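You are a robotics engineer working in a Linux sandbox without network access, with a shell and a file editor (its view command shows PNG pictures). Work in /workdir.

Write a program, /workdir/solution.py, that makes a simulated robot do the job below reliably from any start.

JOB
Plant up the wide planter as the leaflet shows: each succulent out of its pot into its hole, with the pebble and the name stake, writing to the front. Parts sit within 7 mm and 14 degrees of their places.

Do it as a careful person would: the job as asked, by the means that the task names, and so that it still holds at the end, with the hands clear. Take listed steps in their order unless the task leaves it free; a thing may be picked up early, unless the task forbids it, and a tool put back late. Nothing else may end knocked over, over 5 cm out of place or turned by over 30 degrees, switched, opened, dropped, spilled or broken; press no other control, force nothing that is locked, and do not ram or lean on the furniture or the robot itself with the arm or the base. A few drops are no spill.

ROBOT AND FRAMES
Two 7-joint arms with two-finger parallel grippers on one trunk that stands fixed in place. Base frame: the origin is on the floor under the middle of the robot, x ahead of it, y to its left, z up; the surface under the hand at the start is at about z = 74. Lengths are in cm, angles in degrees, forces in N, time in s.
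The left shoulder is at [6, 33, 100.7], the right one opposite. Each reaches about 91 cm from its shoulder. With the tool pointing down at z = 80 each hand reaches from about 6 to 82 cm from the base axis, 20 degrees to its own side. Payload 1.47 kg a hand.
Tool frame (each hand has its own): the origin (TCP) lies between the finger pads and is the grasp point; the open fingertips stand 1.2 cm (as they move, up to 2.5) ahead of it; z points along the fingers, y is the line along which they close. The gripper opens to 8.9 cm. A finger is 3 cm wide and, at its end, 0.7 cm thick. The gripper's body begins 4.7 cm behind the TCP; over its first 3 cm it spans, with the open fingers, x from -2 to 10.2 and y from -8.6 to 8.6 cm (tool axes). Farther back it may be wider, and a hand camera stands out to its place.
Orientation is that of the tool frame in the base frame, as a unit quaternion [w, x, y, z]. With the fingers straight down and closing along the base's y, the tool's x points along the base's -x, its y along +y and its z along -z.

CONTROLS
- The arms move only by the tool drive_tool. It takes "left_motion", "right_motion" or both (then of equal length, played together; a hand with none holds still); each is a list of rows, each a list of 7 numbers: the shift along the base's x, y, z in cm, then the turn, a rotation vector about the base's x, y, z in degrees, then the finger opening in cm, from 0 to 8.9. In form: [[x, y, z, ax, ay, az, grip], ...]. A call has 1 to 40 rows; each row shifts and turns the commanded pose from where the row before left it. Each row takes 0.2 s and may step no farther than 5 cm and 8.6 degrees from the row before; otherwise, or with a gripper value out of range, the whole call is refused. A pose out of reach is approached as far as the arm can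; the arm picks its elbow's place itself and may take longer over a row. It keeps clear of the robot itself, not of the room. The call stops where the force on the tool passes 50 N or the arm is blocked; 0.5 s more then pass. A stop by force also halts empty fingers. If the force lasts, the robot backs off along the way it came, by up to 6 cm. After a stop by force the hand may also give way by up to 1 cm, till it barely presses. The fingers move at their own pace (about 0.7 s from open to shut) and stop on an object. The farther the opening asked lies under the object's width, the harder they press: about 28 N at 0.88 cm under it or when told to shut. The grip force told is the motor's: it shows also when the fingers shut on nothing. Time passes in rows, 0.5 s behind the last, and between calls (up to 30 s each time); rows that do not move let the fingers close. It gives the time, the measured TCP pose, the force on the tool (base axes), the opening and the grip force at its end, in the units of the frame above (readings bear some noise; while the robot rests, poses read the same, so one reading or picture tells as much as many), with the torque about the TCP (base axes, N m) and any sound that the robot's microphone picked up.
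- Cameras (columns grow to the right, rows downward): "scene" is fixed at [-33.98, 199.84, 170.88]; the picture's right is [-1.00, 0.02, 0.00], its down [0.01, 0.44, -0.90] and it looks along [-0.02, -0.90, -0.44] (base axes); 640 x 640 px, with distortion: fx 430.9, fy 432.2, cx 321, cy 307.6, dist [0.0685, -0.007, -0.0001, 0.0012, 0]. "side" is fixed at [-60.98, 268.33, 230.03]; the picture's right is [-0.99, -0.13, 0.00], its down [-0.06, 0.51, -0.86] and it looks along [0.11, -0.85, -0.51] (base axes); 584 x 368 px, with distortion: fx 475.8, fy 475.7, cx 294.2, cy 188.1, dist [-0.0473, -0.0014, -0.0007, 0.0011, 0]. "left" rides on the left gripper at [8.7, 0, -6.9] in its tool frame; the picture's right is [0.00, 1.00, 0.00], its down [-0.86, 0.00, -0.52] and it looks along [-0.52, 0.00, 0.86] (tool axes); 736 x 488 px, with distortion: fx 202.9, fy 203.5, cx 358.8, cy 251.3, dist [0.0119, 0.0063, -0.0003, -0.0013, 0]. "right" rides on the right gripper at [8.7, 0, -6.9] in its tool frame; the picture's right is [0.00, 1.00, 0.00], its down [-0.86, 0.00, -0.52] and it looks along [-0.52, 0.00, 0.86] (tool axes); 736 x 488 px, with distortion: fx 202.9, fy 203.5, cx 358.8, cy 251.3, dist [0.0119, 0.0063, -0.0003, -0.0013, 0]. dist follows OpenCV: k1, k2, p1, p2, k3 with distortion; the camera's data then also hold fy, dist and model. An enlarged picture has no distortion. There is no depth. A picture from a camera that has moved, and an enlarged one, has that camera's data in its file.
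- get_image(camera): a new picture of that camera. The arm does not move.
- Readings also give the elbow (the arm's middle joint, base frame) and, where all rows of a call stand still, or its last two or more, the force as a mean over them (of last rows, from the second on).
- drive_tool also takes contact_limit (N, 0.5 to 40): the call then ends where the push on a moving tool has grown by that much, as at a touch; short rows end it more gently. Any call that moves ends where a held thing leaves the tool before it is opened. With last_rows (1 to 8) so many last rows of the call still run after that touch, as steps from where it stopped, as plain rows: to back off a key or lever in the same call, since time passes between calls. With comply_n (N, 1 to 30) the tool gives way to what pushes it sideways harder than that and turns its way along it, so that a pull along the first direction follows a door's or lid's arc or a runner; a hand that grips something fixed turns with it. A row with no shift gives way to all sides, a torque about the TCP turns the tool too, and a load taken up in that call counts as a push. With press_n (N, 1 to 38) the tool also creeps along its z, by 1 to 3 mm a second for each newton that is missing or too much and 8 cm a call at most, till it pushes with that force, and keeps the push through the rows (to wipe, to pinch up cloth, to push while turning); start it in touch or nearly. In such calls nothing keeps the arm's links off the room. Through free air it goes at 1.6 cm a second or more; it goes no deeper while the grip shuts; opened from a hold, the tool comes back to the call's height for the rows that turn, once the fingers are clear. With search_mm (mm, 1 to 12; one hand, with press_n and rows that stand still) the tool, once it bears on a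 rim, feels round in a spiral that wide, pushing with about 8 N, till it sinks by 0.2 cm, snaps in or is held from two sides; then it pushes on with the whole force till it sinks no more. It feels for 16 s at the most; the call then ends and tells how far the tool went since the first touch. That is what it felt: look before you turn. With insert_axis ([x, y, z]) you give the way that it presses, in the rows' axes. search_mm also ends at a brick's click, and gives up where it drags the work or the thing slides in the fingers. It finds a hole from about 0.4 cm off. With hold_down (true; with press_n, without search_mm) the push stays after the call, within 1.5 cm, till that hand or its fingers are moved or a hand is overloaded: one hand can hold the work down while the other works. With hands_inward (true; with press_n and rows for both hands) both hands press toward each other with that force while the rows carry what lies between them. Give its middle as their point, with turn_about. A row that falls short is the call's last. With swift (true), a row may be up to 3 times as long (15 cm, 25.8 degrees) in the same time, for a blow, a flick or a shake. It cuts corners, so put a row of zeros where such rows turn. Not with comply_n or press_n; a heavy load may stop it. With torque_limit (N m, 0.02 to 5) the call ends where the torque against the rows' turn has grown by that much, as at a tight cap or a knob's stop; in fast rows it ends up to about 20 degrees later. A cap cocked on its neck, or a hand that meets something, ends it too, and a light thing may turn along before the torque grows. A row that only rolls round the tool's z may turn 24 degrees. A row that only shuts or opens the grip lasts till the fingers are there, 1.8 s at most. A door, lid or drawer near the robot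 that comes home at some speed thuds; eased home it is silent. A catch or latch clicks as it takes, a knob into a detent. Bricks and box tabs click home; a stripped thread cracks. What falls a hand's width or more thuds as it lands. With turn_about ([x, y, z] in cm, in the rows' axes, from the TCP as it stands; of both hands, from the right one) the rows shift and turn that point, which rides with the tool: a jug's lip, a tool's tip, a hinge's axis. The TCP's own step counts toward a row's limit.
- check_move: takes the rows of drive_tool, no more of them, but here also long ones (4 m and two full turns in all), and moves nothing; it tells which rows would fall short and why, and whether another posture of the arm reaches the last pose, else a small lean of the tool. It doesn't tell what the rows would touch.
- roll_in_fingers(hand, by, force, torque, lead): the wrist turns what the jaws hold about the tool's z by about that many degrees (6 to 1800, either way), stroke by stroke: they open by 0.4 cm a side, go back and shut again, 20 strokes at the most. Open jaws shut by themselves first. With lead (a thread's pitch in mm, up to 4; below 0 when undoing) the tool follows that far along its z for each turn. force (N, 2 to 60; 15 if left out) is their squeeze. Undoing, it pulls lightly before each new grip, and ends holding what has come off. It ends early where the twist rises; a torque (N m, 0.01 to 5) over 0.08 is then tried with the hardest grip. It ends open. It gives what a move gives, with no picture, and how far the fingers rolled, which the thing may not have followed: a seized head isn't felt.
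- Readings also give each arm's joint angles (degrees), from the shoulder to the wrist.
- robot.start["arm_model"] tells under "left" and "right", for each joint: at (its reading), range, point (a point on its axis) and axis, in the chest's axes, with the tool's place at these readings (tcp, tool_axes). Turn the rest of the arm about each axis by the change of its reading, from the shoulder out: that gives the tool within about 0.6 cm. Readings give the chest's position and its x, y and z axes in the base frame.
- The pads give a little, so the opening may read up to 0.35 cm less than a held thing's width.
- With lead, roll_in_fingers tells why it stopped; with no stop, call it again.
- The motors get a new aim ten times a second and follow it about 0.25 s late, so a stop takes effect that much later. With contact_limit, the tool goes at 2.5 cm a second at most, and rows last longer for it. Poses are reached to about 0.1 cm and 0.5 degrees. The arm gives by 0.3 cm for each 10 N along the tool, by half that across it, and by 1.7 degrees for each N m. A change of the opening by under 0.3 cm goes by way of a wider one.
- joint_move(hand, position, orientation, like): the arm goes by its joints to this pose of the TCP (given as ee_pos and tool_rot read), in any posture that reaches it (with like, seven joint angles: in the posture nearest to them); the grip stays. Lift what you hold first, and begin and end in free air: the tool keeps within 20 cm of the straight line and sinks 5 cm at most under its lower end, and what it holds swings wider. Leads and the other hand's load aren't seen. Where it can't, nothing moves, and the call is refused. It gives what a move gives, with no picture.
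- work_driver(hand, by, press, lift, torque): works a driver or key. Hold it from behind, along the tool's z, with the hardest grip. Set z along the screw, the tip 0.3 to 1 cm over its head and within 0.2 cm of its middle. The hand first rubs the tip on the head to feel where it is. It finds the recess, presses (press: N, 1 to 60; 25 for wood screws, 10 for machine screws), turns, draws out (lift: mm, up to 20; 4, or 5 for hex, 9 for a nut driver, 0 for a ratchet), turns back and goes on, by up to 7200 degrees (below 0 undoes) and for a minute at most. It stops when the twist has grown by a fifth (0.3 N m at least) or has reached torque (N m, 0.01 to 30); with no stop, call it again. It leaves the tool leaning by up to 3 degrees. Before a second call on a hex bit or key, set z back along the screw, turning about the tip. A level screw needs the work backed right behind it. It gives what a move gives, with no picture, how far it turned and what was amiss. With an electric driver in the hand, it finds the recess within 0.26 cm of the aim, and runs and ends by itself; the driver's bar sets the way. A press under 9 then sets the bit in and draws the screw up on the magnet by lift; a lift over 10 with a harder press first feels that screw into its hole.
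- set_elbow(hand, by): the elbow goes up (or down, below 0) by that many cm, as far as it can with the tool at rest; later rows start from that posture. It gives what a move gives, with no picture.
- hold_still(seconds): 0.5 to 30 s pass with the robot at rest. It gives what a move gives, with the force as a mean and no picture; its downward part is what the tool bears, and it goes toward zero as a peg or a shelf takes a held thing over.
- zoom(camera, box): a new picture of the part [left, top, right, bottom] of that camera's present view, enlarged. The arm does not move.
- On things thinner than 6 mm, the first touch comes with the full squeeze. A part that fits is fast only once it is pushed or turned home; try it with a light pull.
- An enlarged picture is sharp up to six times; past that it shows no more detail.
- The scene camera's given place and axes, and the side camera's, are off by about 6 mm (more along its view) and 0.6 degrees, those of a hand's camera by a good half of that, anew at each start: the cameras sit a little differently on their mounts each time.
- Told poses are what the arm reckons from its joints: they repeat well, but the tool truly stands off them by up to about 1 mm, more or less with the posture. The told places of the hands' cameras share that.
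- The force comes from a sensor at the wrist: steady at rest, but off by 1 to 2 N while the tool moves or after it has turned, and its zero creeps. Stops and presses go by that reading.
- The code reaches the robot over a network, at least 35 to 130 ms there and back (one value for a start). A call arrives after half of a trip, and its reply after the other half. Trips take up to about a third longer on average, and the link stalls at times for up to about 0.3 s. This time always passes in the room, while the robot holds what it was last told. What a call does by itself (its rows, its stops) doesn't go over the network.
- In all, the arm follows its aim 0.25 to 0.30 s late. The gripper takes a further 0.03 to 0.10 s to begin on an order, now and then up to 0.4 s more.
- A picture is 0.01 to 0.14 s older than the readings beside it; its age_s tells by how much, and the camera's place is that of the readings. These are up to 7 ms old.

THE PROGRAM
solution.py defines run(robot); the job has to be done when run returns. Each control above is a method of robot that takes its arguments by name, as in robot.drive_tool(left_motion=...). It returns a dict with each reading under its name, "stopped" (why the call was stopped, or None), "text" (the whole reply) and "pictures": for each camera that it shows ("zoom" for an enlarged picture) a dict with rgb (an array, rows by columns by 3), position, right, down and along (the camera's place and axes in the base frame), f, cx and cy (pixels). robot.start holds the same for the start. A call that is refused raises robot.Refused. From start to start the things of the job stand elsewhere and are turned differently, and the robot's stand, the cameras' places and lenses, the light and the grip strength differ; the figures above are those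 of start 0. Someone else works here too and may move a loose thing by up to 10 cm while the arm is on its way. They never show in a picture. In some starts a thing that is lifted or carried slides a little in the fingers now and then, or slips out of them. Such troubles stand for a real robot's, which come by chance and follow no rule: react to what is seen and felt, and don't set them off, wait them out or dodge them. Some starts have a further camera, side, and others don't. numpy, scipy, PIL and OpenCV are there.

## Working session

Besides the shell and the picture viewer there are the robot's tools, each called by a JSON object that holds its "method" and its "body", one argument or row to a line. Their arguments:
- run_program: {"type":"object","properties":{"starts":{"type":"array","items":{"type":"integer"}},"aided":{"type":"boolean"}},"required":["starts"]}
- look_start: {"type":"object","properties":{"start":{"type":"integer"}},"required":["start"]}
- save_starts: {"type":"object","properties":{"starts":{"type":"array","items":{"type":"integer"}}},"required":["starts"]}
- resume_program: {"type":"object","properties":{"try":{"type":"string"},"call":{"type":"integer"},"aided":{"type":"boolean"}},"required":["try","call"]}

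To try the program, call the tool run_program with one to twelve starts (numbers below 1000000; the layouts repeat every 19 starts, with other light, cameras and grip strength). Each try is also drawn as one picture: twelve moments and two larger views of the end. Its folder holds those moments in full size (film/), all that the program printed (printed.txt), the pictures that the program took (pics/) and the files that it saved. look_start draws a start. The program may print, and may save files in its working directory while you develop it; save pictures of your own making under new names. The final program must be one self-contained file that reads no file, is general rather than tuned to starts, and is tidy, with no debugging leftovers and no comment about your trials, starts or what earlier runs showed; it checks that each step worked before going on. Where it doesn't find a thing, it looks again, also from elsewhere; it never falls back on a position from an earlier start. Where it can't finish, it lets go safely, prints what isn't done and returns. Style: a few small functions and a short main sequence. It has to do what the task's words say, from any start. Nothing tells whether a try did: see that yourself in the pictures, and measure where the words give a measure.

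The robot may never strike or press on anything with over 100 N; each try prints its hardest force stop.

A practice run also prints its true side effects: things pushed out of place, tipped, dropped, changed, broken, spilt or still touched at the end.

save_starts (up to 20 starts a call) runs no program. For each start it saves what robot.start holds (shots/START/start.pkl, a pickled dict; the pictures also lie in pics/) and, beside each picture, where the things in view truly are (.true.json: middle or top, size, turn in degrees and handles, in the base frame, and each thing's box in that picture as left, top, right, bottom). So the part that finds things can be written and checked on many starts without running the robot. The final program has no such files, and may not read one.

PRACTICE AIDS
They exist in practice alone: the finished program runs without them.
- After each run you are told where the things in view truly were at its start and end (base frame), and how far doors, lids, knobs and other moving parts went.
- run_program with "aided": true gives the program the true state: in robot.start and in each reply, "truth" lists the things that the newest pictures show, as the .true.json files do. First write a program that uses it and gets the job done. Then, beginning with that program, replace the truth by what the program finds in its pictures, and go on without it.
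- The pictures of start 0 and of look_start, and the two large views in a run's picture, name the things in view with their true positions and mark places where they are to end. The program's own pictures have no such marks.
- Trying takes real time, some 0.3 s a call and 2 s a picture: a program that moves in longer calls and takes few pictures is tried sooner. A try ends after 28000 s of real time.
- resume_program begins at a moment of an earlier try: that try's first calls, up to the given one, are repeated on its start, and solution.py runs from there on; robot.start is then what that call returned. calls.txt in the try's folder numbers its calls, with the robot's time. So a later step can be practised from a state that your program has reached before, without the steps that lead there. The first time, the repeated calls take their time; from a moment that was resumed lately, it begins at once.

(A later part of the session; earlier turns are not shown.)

```bash
cd /workdir/w && cat src/a_core.py src/b_arm.py
```

```text
"""Plants up the succulent bowl as its leaflet shows.

Lengths are in cm and angles in degrees; a pose is a 4 x 4 matrix in the base frame.
"""
import collections
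import functools
import itertools

import cv2
import numpy as np
from scipy import ndimage
from scipy.optimize import least_squares, linear_sum_assignment, minimize
from scipy.spatial import cKDTree
from scipy.spatial.transform import Rotation

BENCH = 74.0
X, Y, Z = np.eye(3)


class Trouble(Exception):
    """A step did not work."""


def attempt(subject, step, *arguments):
    """Carries out a step and reports its trouble, if it has any."""
    try:
        step(*arguments)
    except Trouble as trouble:
        print(f"{subject}: {trouble}")


# ---------------------------------------------------------------- geometry

def pose(shift=(0, 0, 0), turn=(0, 0, 0)):
    """A pose from a position and a rotation vector."""
    out = np.eye(4)
    out[:3, :3] = cv2.Rodrigues(np.radians(np.asarray(turn, float)))[0]
    out[:3, 3] = shift
    return out


def pose_with_axes(position, axes):
    return pose(position, Rotation.from_matrix(np.transpose(axes)).as_rotvec(degrees=True))


def spin(axis, angle):
    return pose(turn=np.multiply(axis, angle))


def raised(frame, height):
    return pose(height * Z) @ frame


def turned(frame, turn):
    """A frame turned about its own origin by a rotation vector in base axes."""
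    return pose(frame[:3, 3], turn) @ pose(-frame[:3, 3]) @ frame


def upright(frame):
    return frame[2, 2] > 0.999


def carry(frame, points):
    """Points given in a frame, or in each of several frames, seen from outside it."""
    shift = frame[:3, 3] if frame.ndim == 2 else frame[:, None, :3, 3]
    return np.asarray(points) @ frame[..., :3, :3].swapaxes(-1, -2) + shift


def unit(v):
    return v / np.maximum(np.linalg.norm(v, axis=-1, keepdims=True), 1e-9)


def distance(a, b):
    return np.linalg.norm(np.subtract(a, b), axis=-1)


def dot(a, b):
    return np.multiply(a, b).sum(-1)


def angle_between(a, b):
    return np.degrees(np.arccos(np.clip(dot(unit(a), unit(b)), -1, 1)))


def angle_about(axis, a, b):
    """The signed angle from a to b, which both stand square to the axis."""
    return np.degrees(np.arctan2(dot(np.cross(a, b), axis), dot(a, b)))


def corner_angle(a, b, opposite):
    """The angle between sides a and b of a triangle."""
    return np.degrees(np.arccos(np.clip((a ** 2 + b ** 2 - opposite ** 2) / (2 * a * b), -1, 1)))


def bearing(v):
    return np.degrees(np.arctan2(v[..., 1], v[..., 0]))


def heading(angle):
    return spin(Z, angle)[:3, 0]


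def wrap(angle, period=360):
    return (angle + period / 2) % period - period / 2


def swing(a, b):
    """The shortest rotation vector that takes direction a to direction b."""
    return unit(np.cross(a, b)) * angle_between(a, b)


def turn_between(a, b):
    """The rotation vector, in base axes, that takes pose a to pose b."""
    return Rotation.from_matrix(b[:3, :3] @ a[:3, :3].T).as_rotvec(degrees=True)


def grid(*axes):
    return np.stack(np.meshgrid(*axes, indexing="ij"), -1)


def block(low, high, step=np.inf):
    """Points that fill a box; without a step, its corners."""
    return grid(*[np.linspace(a, b, int((b - a) / step) + 2) for a, b in zip(low, high)]).reshape(-1, 3)


def ring(radius, z, count=12):
    return np.array([radius * heading(360 * k / count) + z * Z for k in range(count)])


# ---------------------------------------------------------------- arms

DOWN = spin(Y, 180)
UPPER_ARM, UPPER_ARM_BEND, FOREARM, FOREARM_BEND, WRIST_OFFSET, HAND = 29.8, 10.2, 35.1, 12.7, 7.6, 24.7
SHOULDER_RADIUS, ELBOW_BULGE, ELBOW_RADIUS = 8, 9, 6
OPEN = 8.8
CLEAR_HEIGHT = BENCH + 18
GRIPPER_BODY = np.vstack([block([-2, -8.6, -5], [2, 8.6, -5]), block([11, -4, -11], [11, 4, -5])])
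GRIPPER_OUTLINE = np.vstack([GRIPPER_BODY, ring(5.5, 1)])
HAND_OUTLINE = np.vstack([GRIPPER_BODY, ring(10, -HAND - 3)])
TURNING_ROOM = np.vstack([ring(5.5, 1), ring(8.5, -6)])
HAND_SPINE = np.array([[0, 0, 0], [7, 0, -9], [0, 0, -9], [0, 0, -18], [0, 0, -27]])


def tool_pose(position, yaw, lean=(0, 0, 0)):
    """The tool pointing down, turned about the vertical and then leant by a rotation vector."""
    return pose(position, lean) @ spin(Z, yaw) @ DOWN


def fingertip(opening):
    """How far the fingertips stand ahead of the TCP."""
    return np.interp(opening, [0, 2.4, 4.4, 6.5, 7.8, 8.9], [2.45, 2.5, 2.38, 2.02, 1.62, 1.2])


def hand_boxes(opening):
    """Fingers, links, body, camera and wrist as (low, high) boxes in the tool frame."""
    inner, tip = opening / 2, fingertip(opening)
    finger = np.array([[[-1.5, inner, tip - 1.3], [1.5, inner + 0.7, tip]],
                       [[-1.5, inner, tip - 3.7], [1.5, inner + 1.3, tip - 1.3]],
                       [[-1.5, inner - 0.2, tip - 5.0], [1.5, inner + 1.8, tip - 3.7]],
                       [[-1.6, inner - 1.5, tip - 6.5], [1.6, inner + 3.2, tip - 5.0]],
                       [[-1.6, 0, tip - 10], [1.6, inner + 4.8, tip - 6.5]]])
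    rest = [[[-2.5, -5, -9], [2.5, 5, -4.7]], [[0, -4.5, -12], [10.2, 4.5, -5.5]], [[-4.5, -5, -25], [4.5, 5, -9]]]
    return np.concatenate([finger, np.sort(finger * [1, -1, 1], axis=1), rest])


def forearm_axes(wrist):
    """The directions of the forearm and of the elbow's axis, for wrists at these places from the shoulder."""
    outward = unit(wrist * [1, 1, 0])
    dip = np.radians(angle_between(wrist, Z) + corner_angle(distance(wrist, 0), FOREARM, UPPER_ARM) + FOREARM_BEND)
    return outward * np.sin(dip)[:, None] + Z * np.cos(dip)[:, None], np.cross(Z, outward)


def wrist_hinge(flange, along):
    """The axis about which the wrist bends. It bends upward where bending downward would twist it too far."""
    _, sideways = forearm_axes(flange)

    def across(hinge):
        return np.cross(forearm_axes(flange - WRIST_OFFSET * unit(np.cross(along, hinge)))[0], along)

    in_plane = (abs(dot(along, sideways)) < 0.22) & (dot(across(sideways), sideways) < 0.3)
    way = np.where(angle_between(across(sideways), sideways) > 115, -1, 1)[:, None]
    hinge = sideways
    for _ in range(6):
        hinge = way * unit(across(hinge))
    return np.where(in_plane[:, None], sideways, hinge)


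class Arm:
    """One arm with its gripper and its camera."""

    def __init__(self, robot, name):
        self.robot, self.name = robot, name
        self.side = 1 if name == "left" else -1
        self.chest, self.model = pose(robot.start["chest position"]), robot.start["arm_model"][name]
        self.shoulder = carry(self.chest, self.model["point"][1])
        self.home = tool_pose(self.shoulder + [27, 6 * self.side, 5], 180)
        self.other = None
        self.grip, self.overhang, self.skyline = OPEN, 0, BENCH
        self.read(robot.start)
        self.lens = robot.start["pictures"][name]
        self.mount = np.linalg.inv(self.tool) @ camera_pose(self.lens)
        self.mount_error = np.eye(4)
        self.gains = np.ones(3)
        self.bench_end, self.back = self.shoulder[1] + 19 * self.side, self.shoulder[0] + 60

    def read(self, reply):
        w, *xyz = reply[self.name + "_tool_rot"]
        self.tool = pose(reply[self.name + "_ee_pos"], Rotation.from_quat([*xyz, w]).as_rotvec(degrees=True))
        self.opening = reply[self.name + "_opening"]
        self.joints = np.array(reply[self.name + "_joint angles"])

    def call(self, control, **arguments):
        """Uses one of the robot's controls and takes in its readings."""
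        try:
            reply = control(**arguments)
        except self.robot.Refused as refusal:
            raise Trouble(str(refusal)) from refusal
        self.read(reply)
        return reply

    def posture(self, tools):
        """The seven joint angles that reach each tool pose with the elbow up."""
        tools = np.reshape(tools, (-1, 4, 4))
        along = tools[:, :3, 2]
        flange = tools[:, :3, 3] - HAND * along - self.shoulder
        hinge = wrist_hinge(flange, along)
        offset = unit(np.cross(along, hinge))
        wrist = flange - WRIST_OFFSET * offset
        forearm, sideways = forearm_axes(wrist)
        lift = angle_between(wrist, Z) - corner_angle(distance(wrist, 0), UPPER_ARM, FOREARM) - UPPER_ARM_BEND
        elbow = 180 - corner_angle(UPPER_ARM, FOREARM, distance(wrist, 0)) + UPPER_ARM_BEND + FOREARM_BEND
        twist, bend = angle_about(forearm, sideways, hinge), angle_about(hinge, forearm, along)
        roll = angle_about(along, tools[:, :3, 0], offset)
        return np.c_[-self.side * bearing(wrist), lift, 0 * lift, elbow, -self.side * twist, bend, self.side * roll]

    def tool_at(self, joints):
        """The tool pose at the seven joint angles."""
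        tool = pose_with_axes(self.model["tcp"], self.model["tool_axes"])
        for point, axis, angle in [*zip(self.model["point"], self.model["axis"], joints - self.model["at"])][::-1]:
            tool = pose(point) @ spin(axis, angle) @ np.linalg.inv(pose(point)) @ tool
        return self.chest @ tool

    def elbow_room(self, joints):
        """How far the elbow's housing, which bulges to the outside, stays within the end of the bench."""
        turn, lift = np.radians([joints[..., 0], joints[..., 1] + UPPER_ARM_BEND])
        out = ELBOW_BULGE * np.cos(turn) - UPPER_ARM * np.sin(turn) * np.sin(lift) + ELBOW_RADIUS
        return self.side * (self.bench_end - self.shoulder[1]) - out

    def beyond_end(self, tools, outline):
        """How far an outline in the tool's frame stands out over the end of the bench, where a wall may be."""
        return (self.side * (carry(tools, outline)[..., 1] - self.bench_end)).max(-1, initial=0)

    def strain(self, tools):
        """How awkward each tool pose is: about 0 when easy, infinite when out of reach or without room."""
        joints = self.posture(tools)
        elbow, twist, bend, roll = joints[:, 3], abs(joints[:, 4]), joints[:, 5], abs(joints[:, 6])
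        from_shoulder = distance(carry(tools, GRIPPER_OUTLINE)[..., :2], self.shoulder[:2]).min(1)
        wrist_ahead = carry(tools, [-HAND * Z])[:, 0, 0] - self.shoulder[0]
        from_parked = distance(carry(tools, HAND_SPINE)[..., None, :2], carry(self.other.home, HAND_SPINE)[:, :2])
        allowed = ((elbow > 44) & (elbow < 168) & (twist < 120) & (bend > -70) & (roll < 160) & (wrist_ahead > 14)
                   & (self.elbow_room(joints) > 0) & (self.beyond_end(tools, HAND_OUTLINE) == 0)
                   & (from_shoulder > SHOULDER_RADIUS) & (from_parked.min((1, 2)) > 15.5))
        excess = [(75 - elbow) / 30, (elbow - 155) / 20, (30 - abs(bend)) / 25, -bend / 100,
                  (twist - 50) / 40, (roll - 110) / 40, self.beyond_end(tools, TURNING_ROOM) / 2]
        return np.where(allowed, np.clip(excess, 0, 1.2).sum(0), np.inf)

    def roll_to(self, tools):
        """How far the wrist has to roll to reach each tool pose."""
        return abs(self.posture(tools)[:, 6] - self.joints[6])

    def coordinates(self, tool):
        """Position, lean and yaw, the yaw counted so that the wrist never passes its stop."""
        lean = swing(-Z, tool[:3, 2])
        yaw = bearing(-(pose(turn=-lean) @ tool)[:3, 0])
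        joints = self.posture(tool)[0]
        middle = 180 + self.side * (joints[6] - joints[0])
        return np.r_[tool[:3, 3], lean, middle + wrap(yaw - middle)]

    def path(self, goal, step, lean_step, yaw_step, least=0):
        """Tool poses along the straight line to the goal."""
        a, b = self.coordinates(self.tool), self.coordinates(goal)
        turn = distance(a[3:6], b[3:6]) / lean_step + abs(a[6] - b[6]) / yaw_step
        count = int(max(distance(a[:3], b[:3]) / step, turn, least)) + 1
        return np.array([tool_pose(c[:3], c[6], c[3:6]) for c in np.linspace(a, b, count + 1)])

    def untwisted(self, tool):
        """The nearest tool pose that leans only toward the shoulder or away from it."""
        sideways, along = unit(np.cross(Z, tool[:3, 3] - self.shoulder)), tool[:3, 2]
        return turned(tool, swing(along, along - dot(along, sideways) * sideways))

    def sweep(self, waypoints):
        """The joint angles on the way through the waypoints."""
        joints = self.posture([self.tool, *waypoints])
        return np.linspace(joints[:-1], joints[1:], 8).reshape(-1, 7)

    def route(self, goal):
        """Waypoints to the goal, bowed forward as far as it takes to keep the elbow off a side wall."""
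        twist = abs(self.posture(goal)[0, 4] - self.joints[4])
        options = []
        for bow in range(0, 25, 4):
            tools = self.path(goal, 12 if bow else 22 if self.holds() else 32, 30 if bow else 60, 240, twist / 80)
            tools[:, 0, 3] += bow * np.sin(np.linspace(0, np.pi, len(tools)))
            waypoints = [*map(self.untwisted, tools[1:-1]), goal]
            room = self.elbow_room(self.sweep(waypoints)).min()
            options.append((min(room, -0.5) - 0.02 * bow, waypoints))
        return max(options, key=lambda option: option[0])[1]

    def is_at(self, goal, shift=0.6, turn=3):
        return distance(self.tool[:3, 3], goal[:3, 3]) < shift and np.linalg.norm(turn_between(self.tool, goal)) < turn

    def drive(self, rows, **options):
        """Plays the rows; tells whether they ran to their end."""
        for first in range(0, len(rows), 40):
            motion = [[*map(float, row), float(self.grip)] for row in rows[first:first + 40]]
            if self.call(self.robot.drive_tool, **{self.name + "_motion": motion}, **options)["stopped"]:
                return False
        return True

    def move(self, goal, step=3.0, **options):
        """Moves straight to a goal nearby; tells whether the tool arrived."""
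        tools = self.path(goal, step, 8, 8)
        rows = [np.r_[b[:3, 3] - a[:3, 3], turn_between(a, b)] for a, b in zip(tools, tools[1:])]
        return self.drive(rows, **options) and self.is_at(goal)

    def swing_to(self, goal, joints=None):
        """Moves by the joints, which keeps the elbow up and off the walls; failing that, in short parts or straight."""
        *xyz, w = Rotation.from_matrix(goal[:3, :3]).as_quat().tolist()
        like = self.posture(goal)[0] if joints is None else joints
        try:
            return not self.call(self.robot.joint_move, hand=self.name, position=goal[:3, 3].tolist(),
                                 orientation=[w, *xyz], like=like.tolist())["stopped"]
        except Trouble:
            if joints is not None:
                return self.move(goal)
            stops = [(self.aloft(self.tool_at(angles)), angles) for angles in np.linspace(self.joints, like, 6)[1:-1]]
            return all(self.swing_to(*stop) for stop in stops + [(goal, like)])

    def too_low(self, tool):
        """By how much the hand or its load is too low to pass over what is on the bench."""
        height = max(CLEAR_HEIGHT, self.holds() * (self.skyline + 2.5 + self.overhang))
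        return max(height - tool[2, 3], CLEAR_HEIGHT - 4 - carry(tool, GRIPPER_OUTLINE)[:, 2].min(), 0)

    def aloft(self, tool):
        return raised(tool, self.too_low(tool))

    def in_the_open(self, tool):
        """The pose near another, aloft and off the wall, from which the hand can swing freely."""
        return pose(-self.side * self.beyond_end(tool, TURNING_ROOM) * Y) @ self.aloft(tool)

    def draw_back(self, goal):
        if not (self.is_at(goal) or self.move(goal, 1.5) or self.is_at(goal, 3, 10)):
            raise Trouble(f"the {self.name} hand was stopped on its way up")

    def rise(self):
        self.draw_back(self.aloft(self.tool))

    def travel(self, goal):
        """Goes up to a clear height, allowing for the dip of the joints' way, across, and down to the goal."""
        self.rise()
        self.draw_back(self.in_the_open(self.tool))
        dip = max(self.too_low(self.tool_at(joints)) for joints in self.sweep(self.route(self.in_the_open(goal))))
        dip *= dip > 0.7
        self.draw_back(raised(self.tool, dip))
        if not (all(self.swing_to(tool) for tool in self.route(raised(self.in_the_open(goal), dip)))
                and all(self.is_at(tool) or self.move(tool, contact_limit=6) for tool in (self.aloft(goal), goal))):
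            raise Trouble(f"the {self.name} hand was stopped on its way")

        self.grip = min(opening, OPEN)
        self.drive([np.zeros(6)])

    def holds(self):
        return self.grip == 0 and self.opening > 0.5

    def get_ready(self):
        """Comes in from the bench's end, where a wall may be, and turns the camera to the far side."""
        far_out = self.side * (self.tool[1, 3] - self.home[1, 3])
        if far_out > 1:
            self.move(pose(-self.side * min(far_out, 8) * Y) @ self.tool)
        self.swing_to(tool_pose(self.tool[:3, 3], 180))

    def park(self):
        """Goes out of the other arm's way."""
        if not self.is_at(self.home) and not self.holds():
            self.travel(self.home)

    def viewpoint(self, target, eye):
        """A reachable tool pose that sees the target past the fingers, the camera as near to eye as it gets."""
        aims = grid(range(0, 360, 15), [-22, -11, 0], [-32, -16, 0, 16, 32]).reshape(-1, 3)
        turns = np.array([spin(Z, roll) @ spin(X, up) @ spin(Y, aside) for roll, up, aside in aims])
        for back in range(0, 40, 2):
            place = eye + back * unit(self.home[:3, 3] + [12, -10 * self.side, 8] - eye)
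            tools = pose(place, swing(Z, target - place)) @ turns @ np.linalg.inv(self.mount)
            lean = angle_between(tools[:, :3, 2], -Z)
            cost = (self.strain(tools) + (lean / 45) ** 2 + (distance(aims[:, 1:], [-11, 0]) / 30) ** 2
                    + self.roll_to(tools) / 150)
            gap = distance(carry(tools, HAND_SPINE)[:, :, None], carry(self.other.tool, HAND_SPINE)).min((1, 2))
            too_far = carry(tools, GRIPPER_OUTLINE)[..., 0].max(1) > self.back + 2
            cramped = (distance(tools[:, :2, 3], self.shoulder[:2]) < 21) | (self.beyond_end(tools, TURNING_ROOM) > 0)
            cost[(lean > 55) | (tools[:, 2, 3] < CLEAR_HEIGHT) | too_far | cramped | (gap < 18.5)] = np.inf
            if np.isfinite(cost.min()):
                return tools[cost.argmin()]
        raise Trouble("no place to look from")

    def snap(self, target, radius):
        """A picture, enlarged to what lies within the radius of the target."""
        size = np.array(self.lens["rgb"].shape[1::-1])
        sight = carry(np.linalg.inv(self.tool @ self.mount @ self.mount_error), target)
        half = size * np.clip(self.lens["f"] * radius / sight[2] / size[1], 1 / 12, 1 / 2)
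        middle = np.clip(self.lens["f"] * sight[:2] / sight[2] + [self.lens["cx"], self.lens["cy"]], half, size - half)
        box = np.r_[middle - half, middle + half].round().astype(int).tolist()
        return View(self.robot.zoom(camera=self.name, box=box)["pictures"]["zoom"], self)

    def look(self, target, offset, radius):
        """Pictures the target from the given offset, whose x counts away from the shoulder."""
        self.other.park()
        self.travel(self.viewpoint(target, target + carry(spin(Z, bearing(target - self.shoulder)), offset)))
        if self.grip < OPEN:
            self.set_grip(OPEN)
        return self.snap(target, radius)
```

```bash
cd /workdir/w && cat src/f_work.py
```

```text
# ---------------------------------------------------------------- planning

RELEASE = 0.9
REGRIP = 3
MOVES = 14


def lowest(tools, opening):
    """The height of the fingertips' lowest corner at each tool pose."""
    return tools[:, 2, 3] + fingertip(opening) * tools[:, 2, 2] - 1.5 * abs(tools[:, 2, 0])


def effort(arm, opening, tools, heights):
    """How bad each tool pose is for taking up or setting down: awkward, leaning or close to other things."""
    lean = angle_between(tools[:, :3, 2], -Z)
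    cost = arm.strain(tools) + 0.3 * arm.strain(raised(tools, 14)) + (lean / 35) ** 2 + (tools[:, 2, 1] / 0.2) ** 2
    cost[lean > 75] = np.inf
    hand = np.vstack([block(low, high, 1.6) for low, high in hand_boxes(opening)])
    usable = np.isfinite(cost)
    points = carry(tools[usable], hand)
    under = tuple(np.moveaxis(cells(points), -1, 0))
    for width, gap, weight in (1, 0, 0.5), (3, 0, 0.15), (5, 0.3, 0.04):
        depth = ndimage.maximum_filter(heights, width)[under] + gap - points[..., 2]
        cost[usable] += weight * depth.clip(0, 1).sum(1)
    return cost


def destinations(scene, part, arm):
    """Where a part may go next, with the effort left from there: its place, or somewhere to be gripped anew."""
    seat, spot, heights = scene.planter @ part.seat, scene.free_spot(part, arm), scene.heights(part)

    def easiest(tools):
        return min(effort(hand, part.grips[0].width + RELEASE, tools, heights).min() for hand in scene.arms)

    later = easiest(seat @ part.grips[0].grasps) + REGRIP
    places = [(seat @ spin(Z, turn), 0.4 * bool(turn % 90)) for turn in part.turns] + [(seat @ spin(Z, 180), later)]
    later += 2 * part.set_downs
    for yaw in range(0, 360, 30):
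        ground = pose(spot, yaw * Z)
        righting = REGRIP + 2 + easiest(ground @ lying(2.4) @ grasps([0, 180], [-45, 45]))
        places += [(ground @ rest, later if upright(rest) else later + righting) for rest in part.rests]
    return places


def best_goals(scene, part, arm, width, grasps):
    """For each tool pose in the part's frame, the best of the destinations and the effort that it takes."""
    goals, penalties = map(np.array, zip(*destinations(scene, part, arm)))
    heights = scene.heights(part)
    costs = np.array([effort(arm, width + RELEASE, goal @ grasps, heights) for goal in goals]) + penalties[:, None]
    into_the_soil = lowest(grasps, width) < part.sinks - part.foot - 0.5
    costs[np.outer(scene.in_planter(goals[:, :3, 3]), into_the_soil)] = np.inf
    return goals[costs.argmin(0)], costs.min(0)


def reaches(scene, part, grip):
    """The tool poses of a grip on the resting part, raised so that the fingertips clear what it rests on."""
    ground = BENCH + SOIL * scene.in_planter(part.frame[:3, 3])
    level, bottom = part.frame[2, 3], max(part.corners(part.frame)[:, 2].min(), ground)
    tools = part.frame @ grip.grasps
    too_low = max(level - part.grip_depth, bottom + 0.3 * (level - bottom)) - lowest(tools, grip.width)
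    tools[:, 2, 3] += np.maximum(too_low, 0)
    return tools[too_low < 2.2]


def choose_grasp(scene, part, tried):
    """The arm, grip and tool pose of the best way to take the part up and bring it on, if there is any."""
    options = []
    for arm, grip in itertools.product(scene.arms, part.grips):
        tools = reaches(scene, part, grip)
        cost = effort(arm, grip.opening, tools, scene.heights(part))
        cost += np.maximum(cost - 6, 0)
        for tool in tried:
            cost += 5 * (abs(tools[:, :3, 1] @ tool[:3, 1]) > 0.9) * (distance(tools[:, :3, 3], tool[:3, 3]) < 1.5)
        tools, cost = tools[np.isfinite(cost)], cost[np.isfinite(cost)]
        cost += best_goals(scene, part, arm, grip.width, np.linalg.inv(part.frame) @ tools)[1]
        options += [(total, arm, grip, tool) for total, tool in zip(cost, tools) if np.isfinite(total)]
    return min(options, key=lambda option: option[0])[1:] if options else None


def hemmed_in(scene, part, arm, grip, tool, limit):
    """Whether the part lies low between other things that leave no room for this grasp."""
    return part.frame[2, 3] < BENCH + 5 and effort(arm, grip.opening, tool[None], scene.heights(part))[0] > limit


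# ---------------------------------------------------------------- handling

def check_hold(arm):
    if not arm.holds():
        raise Trouble("it left the fingers")


def let_go(arm):
    arm.set_grip(arm.opening + RELEASE)
    arm.rise()


def pick_up(part, arm, grip, tool, least_cover):
    """Grips the part, after a last look that it still is where it was."""
    arm.other.park()
    arm.set_grip(grip.opening)
    arm.travel(arm.aloft(raised(tool, 5)))
    if part.cover(part.frame, [arm.snap(part.frame[:3, 3], 9)]) < least_cover:
        raise Trouble("it has moved")
    arm.move(raised(tool, 2), contact_limit=4)
    flat = np.ptp(part.corners(part.frame)[:, 2]) < 1.8  # then the fingertips feel for the ground
    if not arm.move(raised(tool, -0.7 * flat), 0.3, contact_limit=3):
        if not arm.is_at(tool, 0.8):
            raise Trouble("the fingers met something")
        arm.move(raised(arm.tool, -0.1 if flat else 0.25))
    arm.set_grip(0)
    if not 0.55 * grip.width < arm.opening < grip.opening - 0.4:
        let_go(arm)
        raise Trouble("the fingers did not get hold of it")
    arm.overhang, arm.skyline = distance(part.corners(part.frame), arm.tool[:3, 3]).max(), BENCH + RIM


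def carry_to(scene, part, arm, tool):
    """Takes a held part across, no higher than the things on the way ask for."""
    way = footprint(np.array([arm.tool, *arm.route(tool)])[:, :3, 3], 6.5)
    arm.skyline = np.clip(scene.heights(part)[way].max(), BENCH + RIM, BENCH + 13.5)
    arm.travel(tool)


def drag_out(scene, part):
    """Draws a lying part from a tight place into the open, with the shut fingertips on top of it."""
    heights, corners = scene.heights(part), part.corners(part.frame)
    room = np.tanh(ndimage.distance_transform_edt((heights < corners[:, 2].min() + 1.5) & scene.on_bench) * CELL / 2)
    shift = max(ring(12, 0, 36), key=lambda way: room[tuple(cells(np.linspace(corners, corners + way, 9)).T)].sum())
    body = carry(part.frame, part.solids[-1][0])
    top = np.r_[body[:, :2].mean(0), body[:, 2].max()]
    ways = itertools.product(range(0, 360, 15), [0 * X, *ring(18, 0, 4), *ring(33, 0, 4)], (0, -1, 1))
    tools = np.array([tool_pose(top, yaw, lean) @ pose([aside, 0, -fingertip(0)]) for yaw, lean, aside in ways])
    tools = tools[lowest(tools, 0) > top[2] - 0.3]
    stations = [pose(share * shift) @ tools for share in (0, 0.4, 0.8)]
    costs = np.array([sum(effort(arm, 0, station, heights) for station in stations) for arm in scene.arms])
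    if not np.isfinite(costs.min()):
        raise Trouble("it is out of reach")
    arm, tool = scene.arms[costs.min(1).argmin()], tools[costs.min(0).argmin()]
    arm.other.park()
    arm.set_grip(0)
    arm.travel(raised(tool, 2))
    arm.move(raised(tool, -1), 0.2, contact_limit=3)
    pressed = raised(arm.tool, -0.2)
    arm.move(pressed)
    arm.move(pose(0.8 * shift) @ pressed, 0.5, contact_limit=10)
    scene.known = False  # the planter may have been nudged


def inspect(scene, part, arm, grasp):
    """Turns the part before the other hand's camera, low over the bare bench; gives the tool's pose in its frame."""
    spot = scene.free_spot(part, arm) + (part.foot + 5) * Z
    pairs = np.array([[tool_pose(spot, yaw), tool_pose(spot, -yaw)] for yaw in (30, -30, 150, -150)])
    first, second = min(pairs, key=lambda pair: arm.strain(pair).sum() + arm.roll_to(pair)[0] / 90)
    carry_to(scene, part, arm, first)
    middle = spot - 4 * Z
    views = [arm.other.look(middle, [-28, -20 * arm.side, 22], 9).relative_to(arm.tool)]
    arm.swing_to(second)
    views += [hand.snap(middle, 9).relative_to(arm.tool) for hand in scene.arms]
    arm.other.park()
    frame = part.fit(part.solids_held, views, np.linalg.inv(grasp))
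    if agreement(part.solids_held, frame, views, frame[:3, 3]) < 1:
        raise Trouble("it does not show in the fingers")
    return np.linalg.inv(frame)


def insert(arm, part, goal, grasp, slack):
    """Lowers the part into its hole, feeling for it nearby if it lands on the soil; tells whether it went in."""
    for probe in part.probes:
        seated = goal @ probe @ grasp
        arm.move(raised(seated, part.sinks + 0.5), contact_limit=4)
        arm.move(raised(seated, -0.6), 0.2, contact_limit=3)
        check_hold(arm)
        short = arm.tool[2, 3] - seated[2, 3]
        if short < slack:
            return True
        arm.move(raised(seated, max(part.sinks, short) + 0.5), 1)
        if short > part.sinks + 0.7:  # it has slid in the fingers
            break
    return False


def bring(scene, part, arm):
    """Takes a held part to its place or, if it has to be gripped anew, to the bench."""
    grasp, width = np.linalg.inv(part.frame) @ arm.tool, arm.opening
    arm.rise()
    check_hold(arm)
    for again in scene.in_planter(part.frame[:3, 3]) or abs(arm.opening - width) > 0.15, True, True:
        if again and not isinstance(part, Pebble):  # the fingers hide the pebble
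            grasp = inspect(scene, part, arm, grasp)
        [goal], [cost] = best_goals(scene, part, arm, arm.opening, grasp[None])
        if not np.isfinite(cost):
            raise Trouble("it sits too askew in the fingers")
        if not scene.in_planter(goal[:3, 3]):
            carry_to(scene, part, arm, raised(goal @ grasp, 6))
            arm.move(raised(goal @ grasp, -1), 0.2, contact_limit=3)
            part.set_downs += 1
            break
        carry_to(scene, part, arm, raised(goal @ grasp, part.sinks + 6))
        scene.check_planter([arm.snap(scene.planter[:3, 3] + RIM * Z, 30)])
        if insert(arm, part, goal, grasp, part.slack + 0.6 * again):
            break
    else:
        scene.known = False
        raise Trouble("it does not go in")
    part.frame = goal
    let_go(arm)


def carry_aside(scene, part, arm):
    arm.other.park()
    carry_to(scene, part, arm, tool_pose(scene.free_spot(part, arm) + 12.5 * Z, arm.coordinates(arm.tool)[6]))


def free_hands(scene, part):
    """Has a hand that is still shut set its load down on the bench and open; notes where to look for the part."""
    for arm in scene.arms:
        if arm.holds():
            attempt(part.name, carry_aside, scene, part, arm)
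        if arm.holds():
            arm.move(raised(arm.tool, BENCH + 2.5 - arm.tool[2, 3]), 0.4, contact_limit=3)
        if arm.grip == 0:
            part.frame = pose([*arm.tool[:2, 3], BENCH + 5])
            let_go(arm)


# ---------------------------------------------------------------- the job

def advance(scene, part, tried):
    """Looks where the part is and, unless it is in its place, takes it one move on."""
    if not scene.known:
        scene.survey()
        scene.find_planter()
    scene.find(part)
    if not part.done and scene.in_planter(part.frame[:3, 3]):
        scene.review([part])
    if part.done:
        return
    choice = choose_grasp(scene, part, tried)
    if choice:
        tried.append(choice[-1])
    if not choice or hemmed_in(scene, part, *choice, 20 * len(tried) if len(tried) % 2 else 8):
        drag_out(scene, part)
    else:
        pick_up(part, *choice, 0.2 / len(tried))
        tried.clear()
        scene.take_off_map(part)
        bring(scene, part, choice[0])


def plant_up(scene):
    """Works on each part in turn until it is seen in its place."""
    for part in scene.parts:
        tried = []
        for _ in range(MOVES):
            if not part.done and part.vain_searches < 3:
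                attempt(part.name, advance, scene, part, tried)
                attempt(part.name, free_hands, scene, part)


def run(robot):
    scene = Scene(robot)
    for arm in scene.arms:
        attempt("start", arm.get_ready)
    plant_up(scene)
    if scene.known:
        attempt("last check", scene.review, scene.parts)
    plant_up(scene)
    for arm in scene.arms:
        attempt("end", arm.park)
    missing = [part.name for part in scene.parts if not part.done]
    print("Not done: " + ", ".join(missing) if missing else "All parts are in place.")
```

```bash
cd /workdir/w && cat src/d_parts.py
```

```text
# ---------------------------------------------------------------- the kit

SOIL, RIM, RIM_INSIDE, RIM_OUTSIDE = 6.6, 7.9, 12.7, 13.1
ROOT_DEPTH = 6.8
CLOSE_LOOKS = [[-15, 0, 22], [5, 16, 22], [0, 0, 26], [5, -16, 22]]
SLIDE, ON_THE_BENCH = [0.4, 0.4, 0.4, 0, 0, 0], [0.4, 0.4, 0, 0, 0, 3]
UPRIGHT, FREE = [0.5, 0.5, 0.5, 0, 0, 20], [0.5, 0.5, 0.5, 8, 8, 15]


def chamfered(*levels):
    """A tapering square body from the half width, corner cut and height above the root's foot at each level."""
    outlines = [[[half, half - cut, z - ROOT_DEPTH], [half, cut - half, z - ROOT_DEPTH]] for half, cut, z in levels]
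    return np.vstack([carry(spin(Z, yaw), np.vstack(outlines)) for yaw in (0, 90, 180, 270)])


def grasps(yaws, tilts=range(-90, 91, 10), levels=(0,), back=0.8):
    """Tool poses round points on a part's axis, at the yaws and tilted about the line along which the fingers close."""
    return np.array([pose(level * Z, yaw * Z) @ DOWN @ spin(Y, tilt) @ pose(-back * Z)
                     for yaw, tilt, level in itertools.product(yaws, tilts, levels)])


def lying(height, lean=90):
    """The pose of a part that leans back, with its middle at a height."""
    return pose(height * Z, lean * Y) @ pose(3 * Z)


def attitudes(step, period):
    """Orientations from upright to lying, about a step apart."""
    leans = [lean for tilt in range(0, 100, step) for lean in ring(tilt, 0, 1 + int(360 * heading(tilt)[1] / step))]
    return [pose(turn=lean) @ spin(Z, yaw) for lean in leans for yaw in wrap(np.arange(0, period, 30), period)]


# A solid is a convex body's corners, with weights for the colours that are expected and not expected on it.
MOUTH = [(ring(RIM_INSIDE, z, 60), {"red": -1, "pale": -1}) for z in (RIM, SOIL)]
FRONT_MARK = (block([-RIM_OUTSIDE, -2, RIM - 0.5], [-RIM_INSIDE, 2, RIM]), {"pale": 0.3, "red": -0.3})
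ROOT_BALL = chamfered((1.6, 0.4, 0), (1.82, 0.45, 0.3), (2.11, 0.42, 4.5), (1.6, 0.5, 5))
POT = chamfered((2.1, 0.3, 1), (2.55, 0.3, 5.5))
PALE = {"pale": 1, "wood": -1, "dark": -0.5, "red": -0.5}

# A way to hold a part: its width there, the opening with which the fingers come, and tool poses in its frame.
Grip = collections.namedtuple("Grip", "width opening grasps")


class Part:
    """A part of the kit. Its first solid is its head, and its first grip is round that.

    Its frame has its origin in the head, foot above its lower end, and z up when it is in place.
    """

    turns, probes, slack, grip_depth = [0], [np.eye(4)], 1.6, 1.8
    wobble, play, looks = SLIDE, 0.65, CLOSE_LOOKS

    def __init__(self, name, x, y, solids):
        self.name = name
        self.seat = pose([x, y, SOIL - self.sinks + self.foot])
        self.solids = self.solids_held = self.solids_on_soil = self.solids_seated = solids
        self.frame, self.set_downs, self.vain_searches, self.done = None, 0, 0, False

    def corners(self, frame):
        return carry(frame, np.vstack([corners for corners, _ in self.solids]))

    def pixels(self, corners, views):
        """How many pixels within a body's outline have the part's colour, and how many there are."""
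        return np.array([sum(view.gather({colour: 1}, corners) for view in views) for colour in (self.colour, "any")])

    def cover(self, frame, views):
        """The share of the part's head that shows in its colour at this pose, less that share in a band round it."""
        inside, wider = [self.pixels(carry(frame, scale * self.solids[0][0]), views) for scale in (1, 1.8)]
        band = wider - inside
        return inside[0] / (inside[1] + 50) - band[0] / (band[1] + 50)

    def likeness(self, frame, views, on_soil):
        """Above 1 where the views really show the part at this pose."""
        cover = self.cover(frame, views)
        shapes = [self.solids, self.solids_seated] if on_soil else [self.solids]
        area = max(agreement(solids, frame, views, frame[:3, 3]) for solids in shapes)
        in_sight = np.mean([view.sample(view.clear, self.corners(frame)) for view in views])
        return (cover > 0.35) * cover * area / max(in_sight, 0.5) / self.least_area

    def fit(self, solids, views, guess):
        """The pose near the guessed place that explains the views best."""
        merit = functools.partial(agreement, solids, views=views, near=guess[:3, 3])
        frames = [guess] + sorted(guess @ self.attitudes, key=merit)[-3:]
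        return max((refine(solids, frame, views, self.freedom) for frame in frames), key=merit)

    def sits_at(self, seat, views):
        """Whether the views show the part sunk into the soil at this pose."""
        frame = refine(self.solids_seated, seat, views, self.wobble)
        counts = [self.pixels(carry(frame, corners), views) for corners, _ in self.solids_seated]
        return (distance(frame[:3, 3], seat[:3, 3]) < self.play and all(shown > 0.35 * whole for shown, whole in counts)
                and self.right_way_round(frame, views))

    def right_way_round(self, frame, views):
        return True

    def settled(self, frame, views, on_soil):
        """The pose in which the part rests, given the fitted one."""
        return frame


class Plant(Part):
    foot, sinks, radius, least_area = ROOT_DEPTH, 4.4, 2.0, 2.0
    turns, freedom, attitudes = [0, 90, 180, 270], FREE, attitudes(22, 90)
    probes = [np.eye(4), *map(pose, ring(0.5, 0, 4)), spin(Z, 16), spin(Z, -16)]
    rests = [pose(foot * Z)] + [lying(2.3, 86) @ spin(Z, turn) for turn in turns]
    grips = [Grip(4.6, 6.8, grasps(range(0, 360, 15))),
             Grip(4.2, 6.5, grasps(turns, [*range(-130, -69, 15), *range(70, 131, 15)], [-3.6, -5.4], 1.6))]

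    def __init__(self, name, x, y, colour, widest, top):
        """The rosette is given by its radius and height where it is widest and at its top."""
        rosette = (np.vstack([ring(1.2, -0.75), ring(*widest), ring(*top)]),
                   {colour: 0.5, "wood": -0.3, "red": -0.3, "dark": -0.3})
        root_ball = (ROOT_BALL, {colour: -0.2, "wood": -1, "dark": 1, "red": -0.2, "pale": -0.3})
        super().__init__(name, x, y, [rosette, root_ball])
        self.colour, self.solids_seated = colour, [rosette]
        self.solids_on_soil = [rosette, (ROOT_BALL, {colour: -0.2, "wood": 2.5, "red": -0.3, "any": -0.12})]
        self.potted = [rosette, (POT, {colour: -0.2, "wood": -0.5, "dark": 0.9, "red": 0.9})]

    def settled(self, frame, views, on_soil):
        """A plant that seems nearly upright is so. If it stands high, the fingers must stay above its pot."""
        point = refine(self.solids[:1], pose(frame[:3, 3]), views, SLIDE)[:3, 3]
        height = -1 if on_soil else point[2] - self.foot - BENCH
        afloat = carry(frame, ROOT_BALL)[:, 2].min() - BENCH
        self.grip_depth, trust = (1.05, 0.8) if height > 0.5 else (Part.grip_depth, 0.93)
        if afloat > 1.8 and height < 1.7:  # a dark pot nearby was taken for the root ball
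            trust = 0.5
        fits = [(trust * agreement(self.solids, frame, views, point), raised(frame, np.clip(-afloat, 0, 0.3)))]
        for solids, yaw, least_height in (self.potted, 0, 0.5), (self.solids, 0, -0.5), (self.solids, 45, -0.5):
            if height > least_height:
                standing = refine(solids, pose(point, yaw * Z), views, UPRIGHT)
                fits.append((agreement(solids, standing, views, point), standing))
        return max(fits, key=lambda fit: fit[0])[1]


class Stake(Part):
    foot, sinks, radius, least_area = 8.45, 3.0, 1.0, 3.5
    probes, slack = [pose(shift * X) for shift in (0, 0.2, -0.2, 0.4, -0.4)], 1.3
    wobble, play, looks = [0.4, 0.4, 0, 0, 4, 0], 1.25, [[-22, 0, 19], *CLOSE_LOOKS[1:]]
    colour, freedom = "pale", FREE
    attitudes = [attitude @ pose(shift * Z) for attitude in attitudes(15, 180) for shift in (0, 6)]
    rests = [lying(0.4), lying(0.4, -90)]
    grips = [Grip(4.4, 6.0, grasps([0, 180])), Grip(1.2, 2.8, grasps([0, 180], [-110, -90, -70, 70, 90, 110], [-6])),
             Grip(2.3, 3.8, np.vstack([spin(X, side) @ grasps([0, 180], [-90, 90], [2.5]) for side in (90, -90)]))]

    def __init__(self, name, x, y):
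        plate, neck = block([-0.15, -2.2, -1.15], [0.15, 2.2, 1.15]), block([-0.15, -0.6, -5.2], [0.15, 0.6, -1.15])
        stem = np.vstack([neck, neck - 2.2 * Z, block([-0.15, -0.3, -self.foot], [0.15, 0.3, -8])])
        super().__init__(name, x, y, [(plate, PALE), (stem, PALE)])
        self.solids_seated = self.solids_on_soil = [(plate, PALE), (neck, PALE)]
        self.solids_held = [(corners, {"faded": 1, "any": -1}) for corners in (plate, stem)]

    def writing(self, frame, views):
        """Above 0 where the writing is on the frame's front, below 0 where it is on the back."""
        plate = carry(frame, block([0, -1.6, -0.6], [0, 1.6, 0.6], 0.06))
        facing = np.array([unit(frame[:3, 3] - view.eye) @ frame[:3, 0] for view in views])
        ink = np.array([np.log1p(view.sample(view.rgb, plate)[:, 0].astype(float)).std() for view in views])
        return facing ** 3 @ (np.minimum(ink, 0.2) - 0.1)

    def right_way_round(self, frame, views):
        return self.writing(frame, views) > 0

    def settled(self, frame, views, on_soil):
        return frame if self.writing(frame, views) > 0 else frame @ spin(Z, 180)


class Pebble(Part):
    foot, sinks, radius, least_area = 1.1, 0.5, 1.0, 1.9
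    colour, turns, freedom, attitudes, play = "pale", range(0, 360, 15), SLIDE, [np.eye(4)], 0.55
    rests = [pose(foot * Z)]
    grips = [Grip(2.4, 3.4, np.vstack([grasps(turns, [0]) @ pose(X / 2), grasps(turns, [0]) @ pose(-X / 2),
                                       grasps(turns, [-15, 15]), grasps([0, 180])]))]

    def __init__(self, name, x, y):
        profile = [(0.8, -1.1), (1.15, -0.8), (1.22, 0.15), (0.7, 0.91), (0.2, 1.1)]
        super().__init__(name, x, y, [(np.vstack([ring(radius, z, 24) for radius, z in profile]), PALE)])

    def resting(self, frame, views):
        """The pebble on its flat base, on its side or on its pointed top, whichever its outline shows."""
        ways = [(0, 0), *itertools.product(range(0, 360, 10), (81, 119))]
        rests = [pose(frame[:3, 3], yaw * Z) @ spin(Y, tilt) for yaw, tilt in ways]
        return max(rests, key=lambda rest: sum(v.contrast(self.corners(rest)) + 0.01 * upright(rest) for v in views))

    def right_way_round(self, frame, views):
        return upright(self.resting(frame, views))

    def settled(self, frame, views, on_soil):
        """Its underside is in the shade, which makes it seem higher than it is."""
        rest = self.resting(frame, views)
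        return raised(rest, 0.2 * rest[2, 2] - 0.25)


def leaflet():
    """The parts in the order of the leaflet's steps, with their places: x to the planter's back, y to its left."""
    return [Plant("purple aeonium", 6.6, -3.6, "purple", (2.55, -0.35), (1.45, 1.3)),
            Plant("blue chalk senecio", 6.6, 3.6, "blue", (2.1, 0.4), (1.8, 1.5)),
            Plant("white ghost plant", 0, -7.3, "white", (2.35, -0.15), (1.35, 1.2)),
            Plant("dwarf aloe", 0, 0, "green", (1.8, 0.2), (1.45, 1.65)),
            Plant("golden sedum", 0, 7.3, "golden", (2.25, -0.15), (1.35, 1.3)),
            Stake("name stake", 10.7, 0),
            Pebble("river pebble", -10.6, 0),
            Plant("coppertone sedum", -6.6, -3.6, "copper", (2.2, -0.1), (1.3, 1.3)),
            Plant("pink echeveria", -6.6, 3.6, "pink", (2.5, -0.25), (1.15, 1.45))]
```

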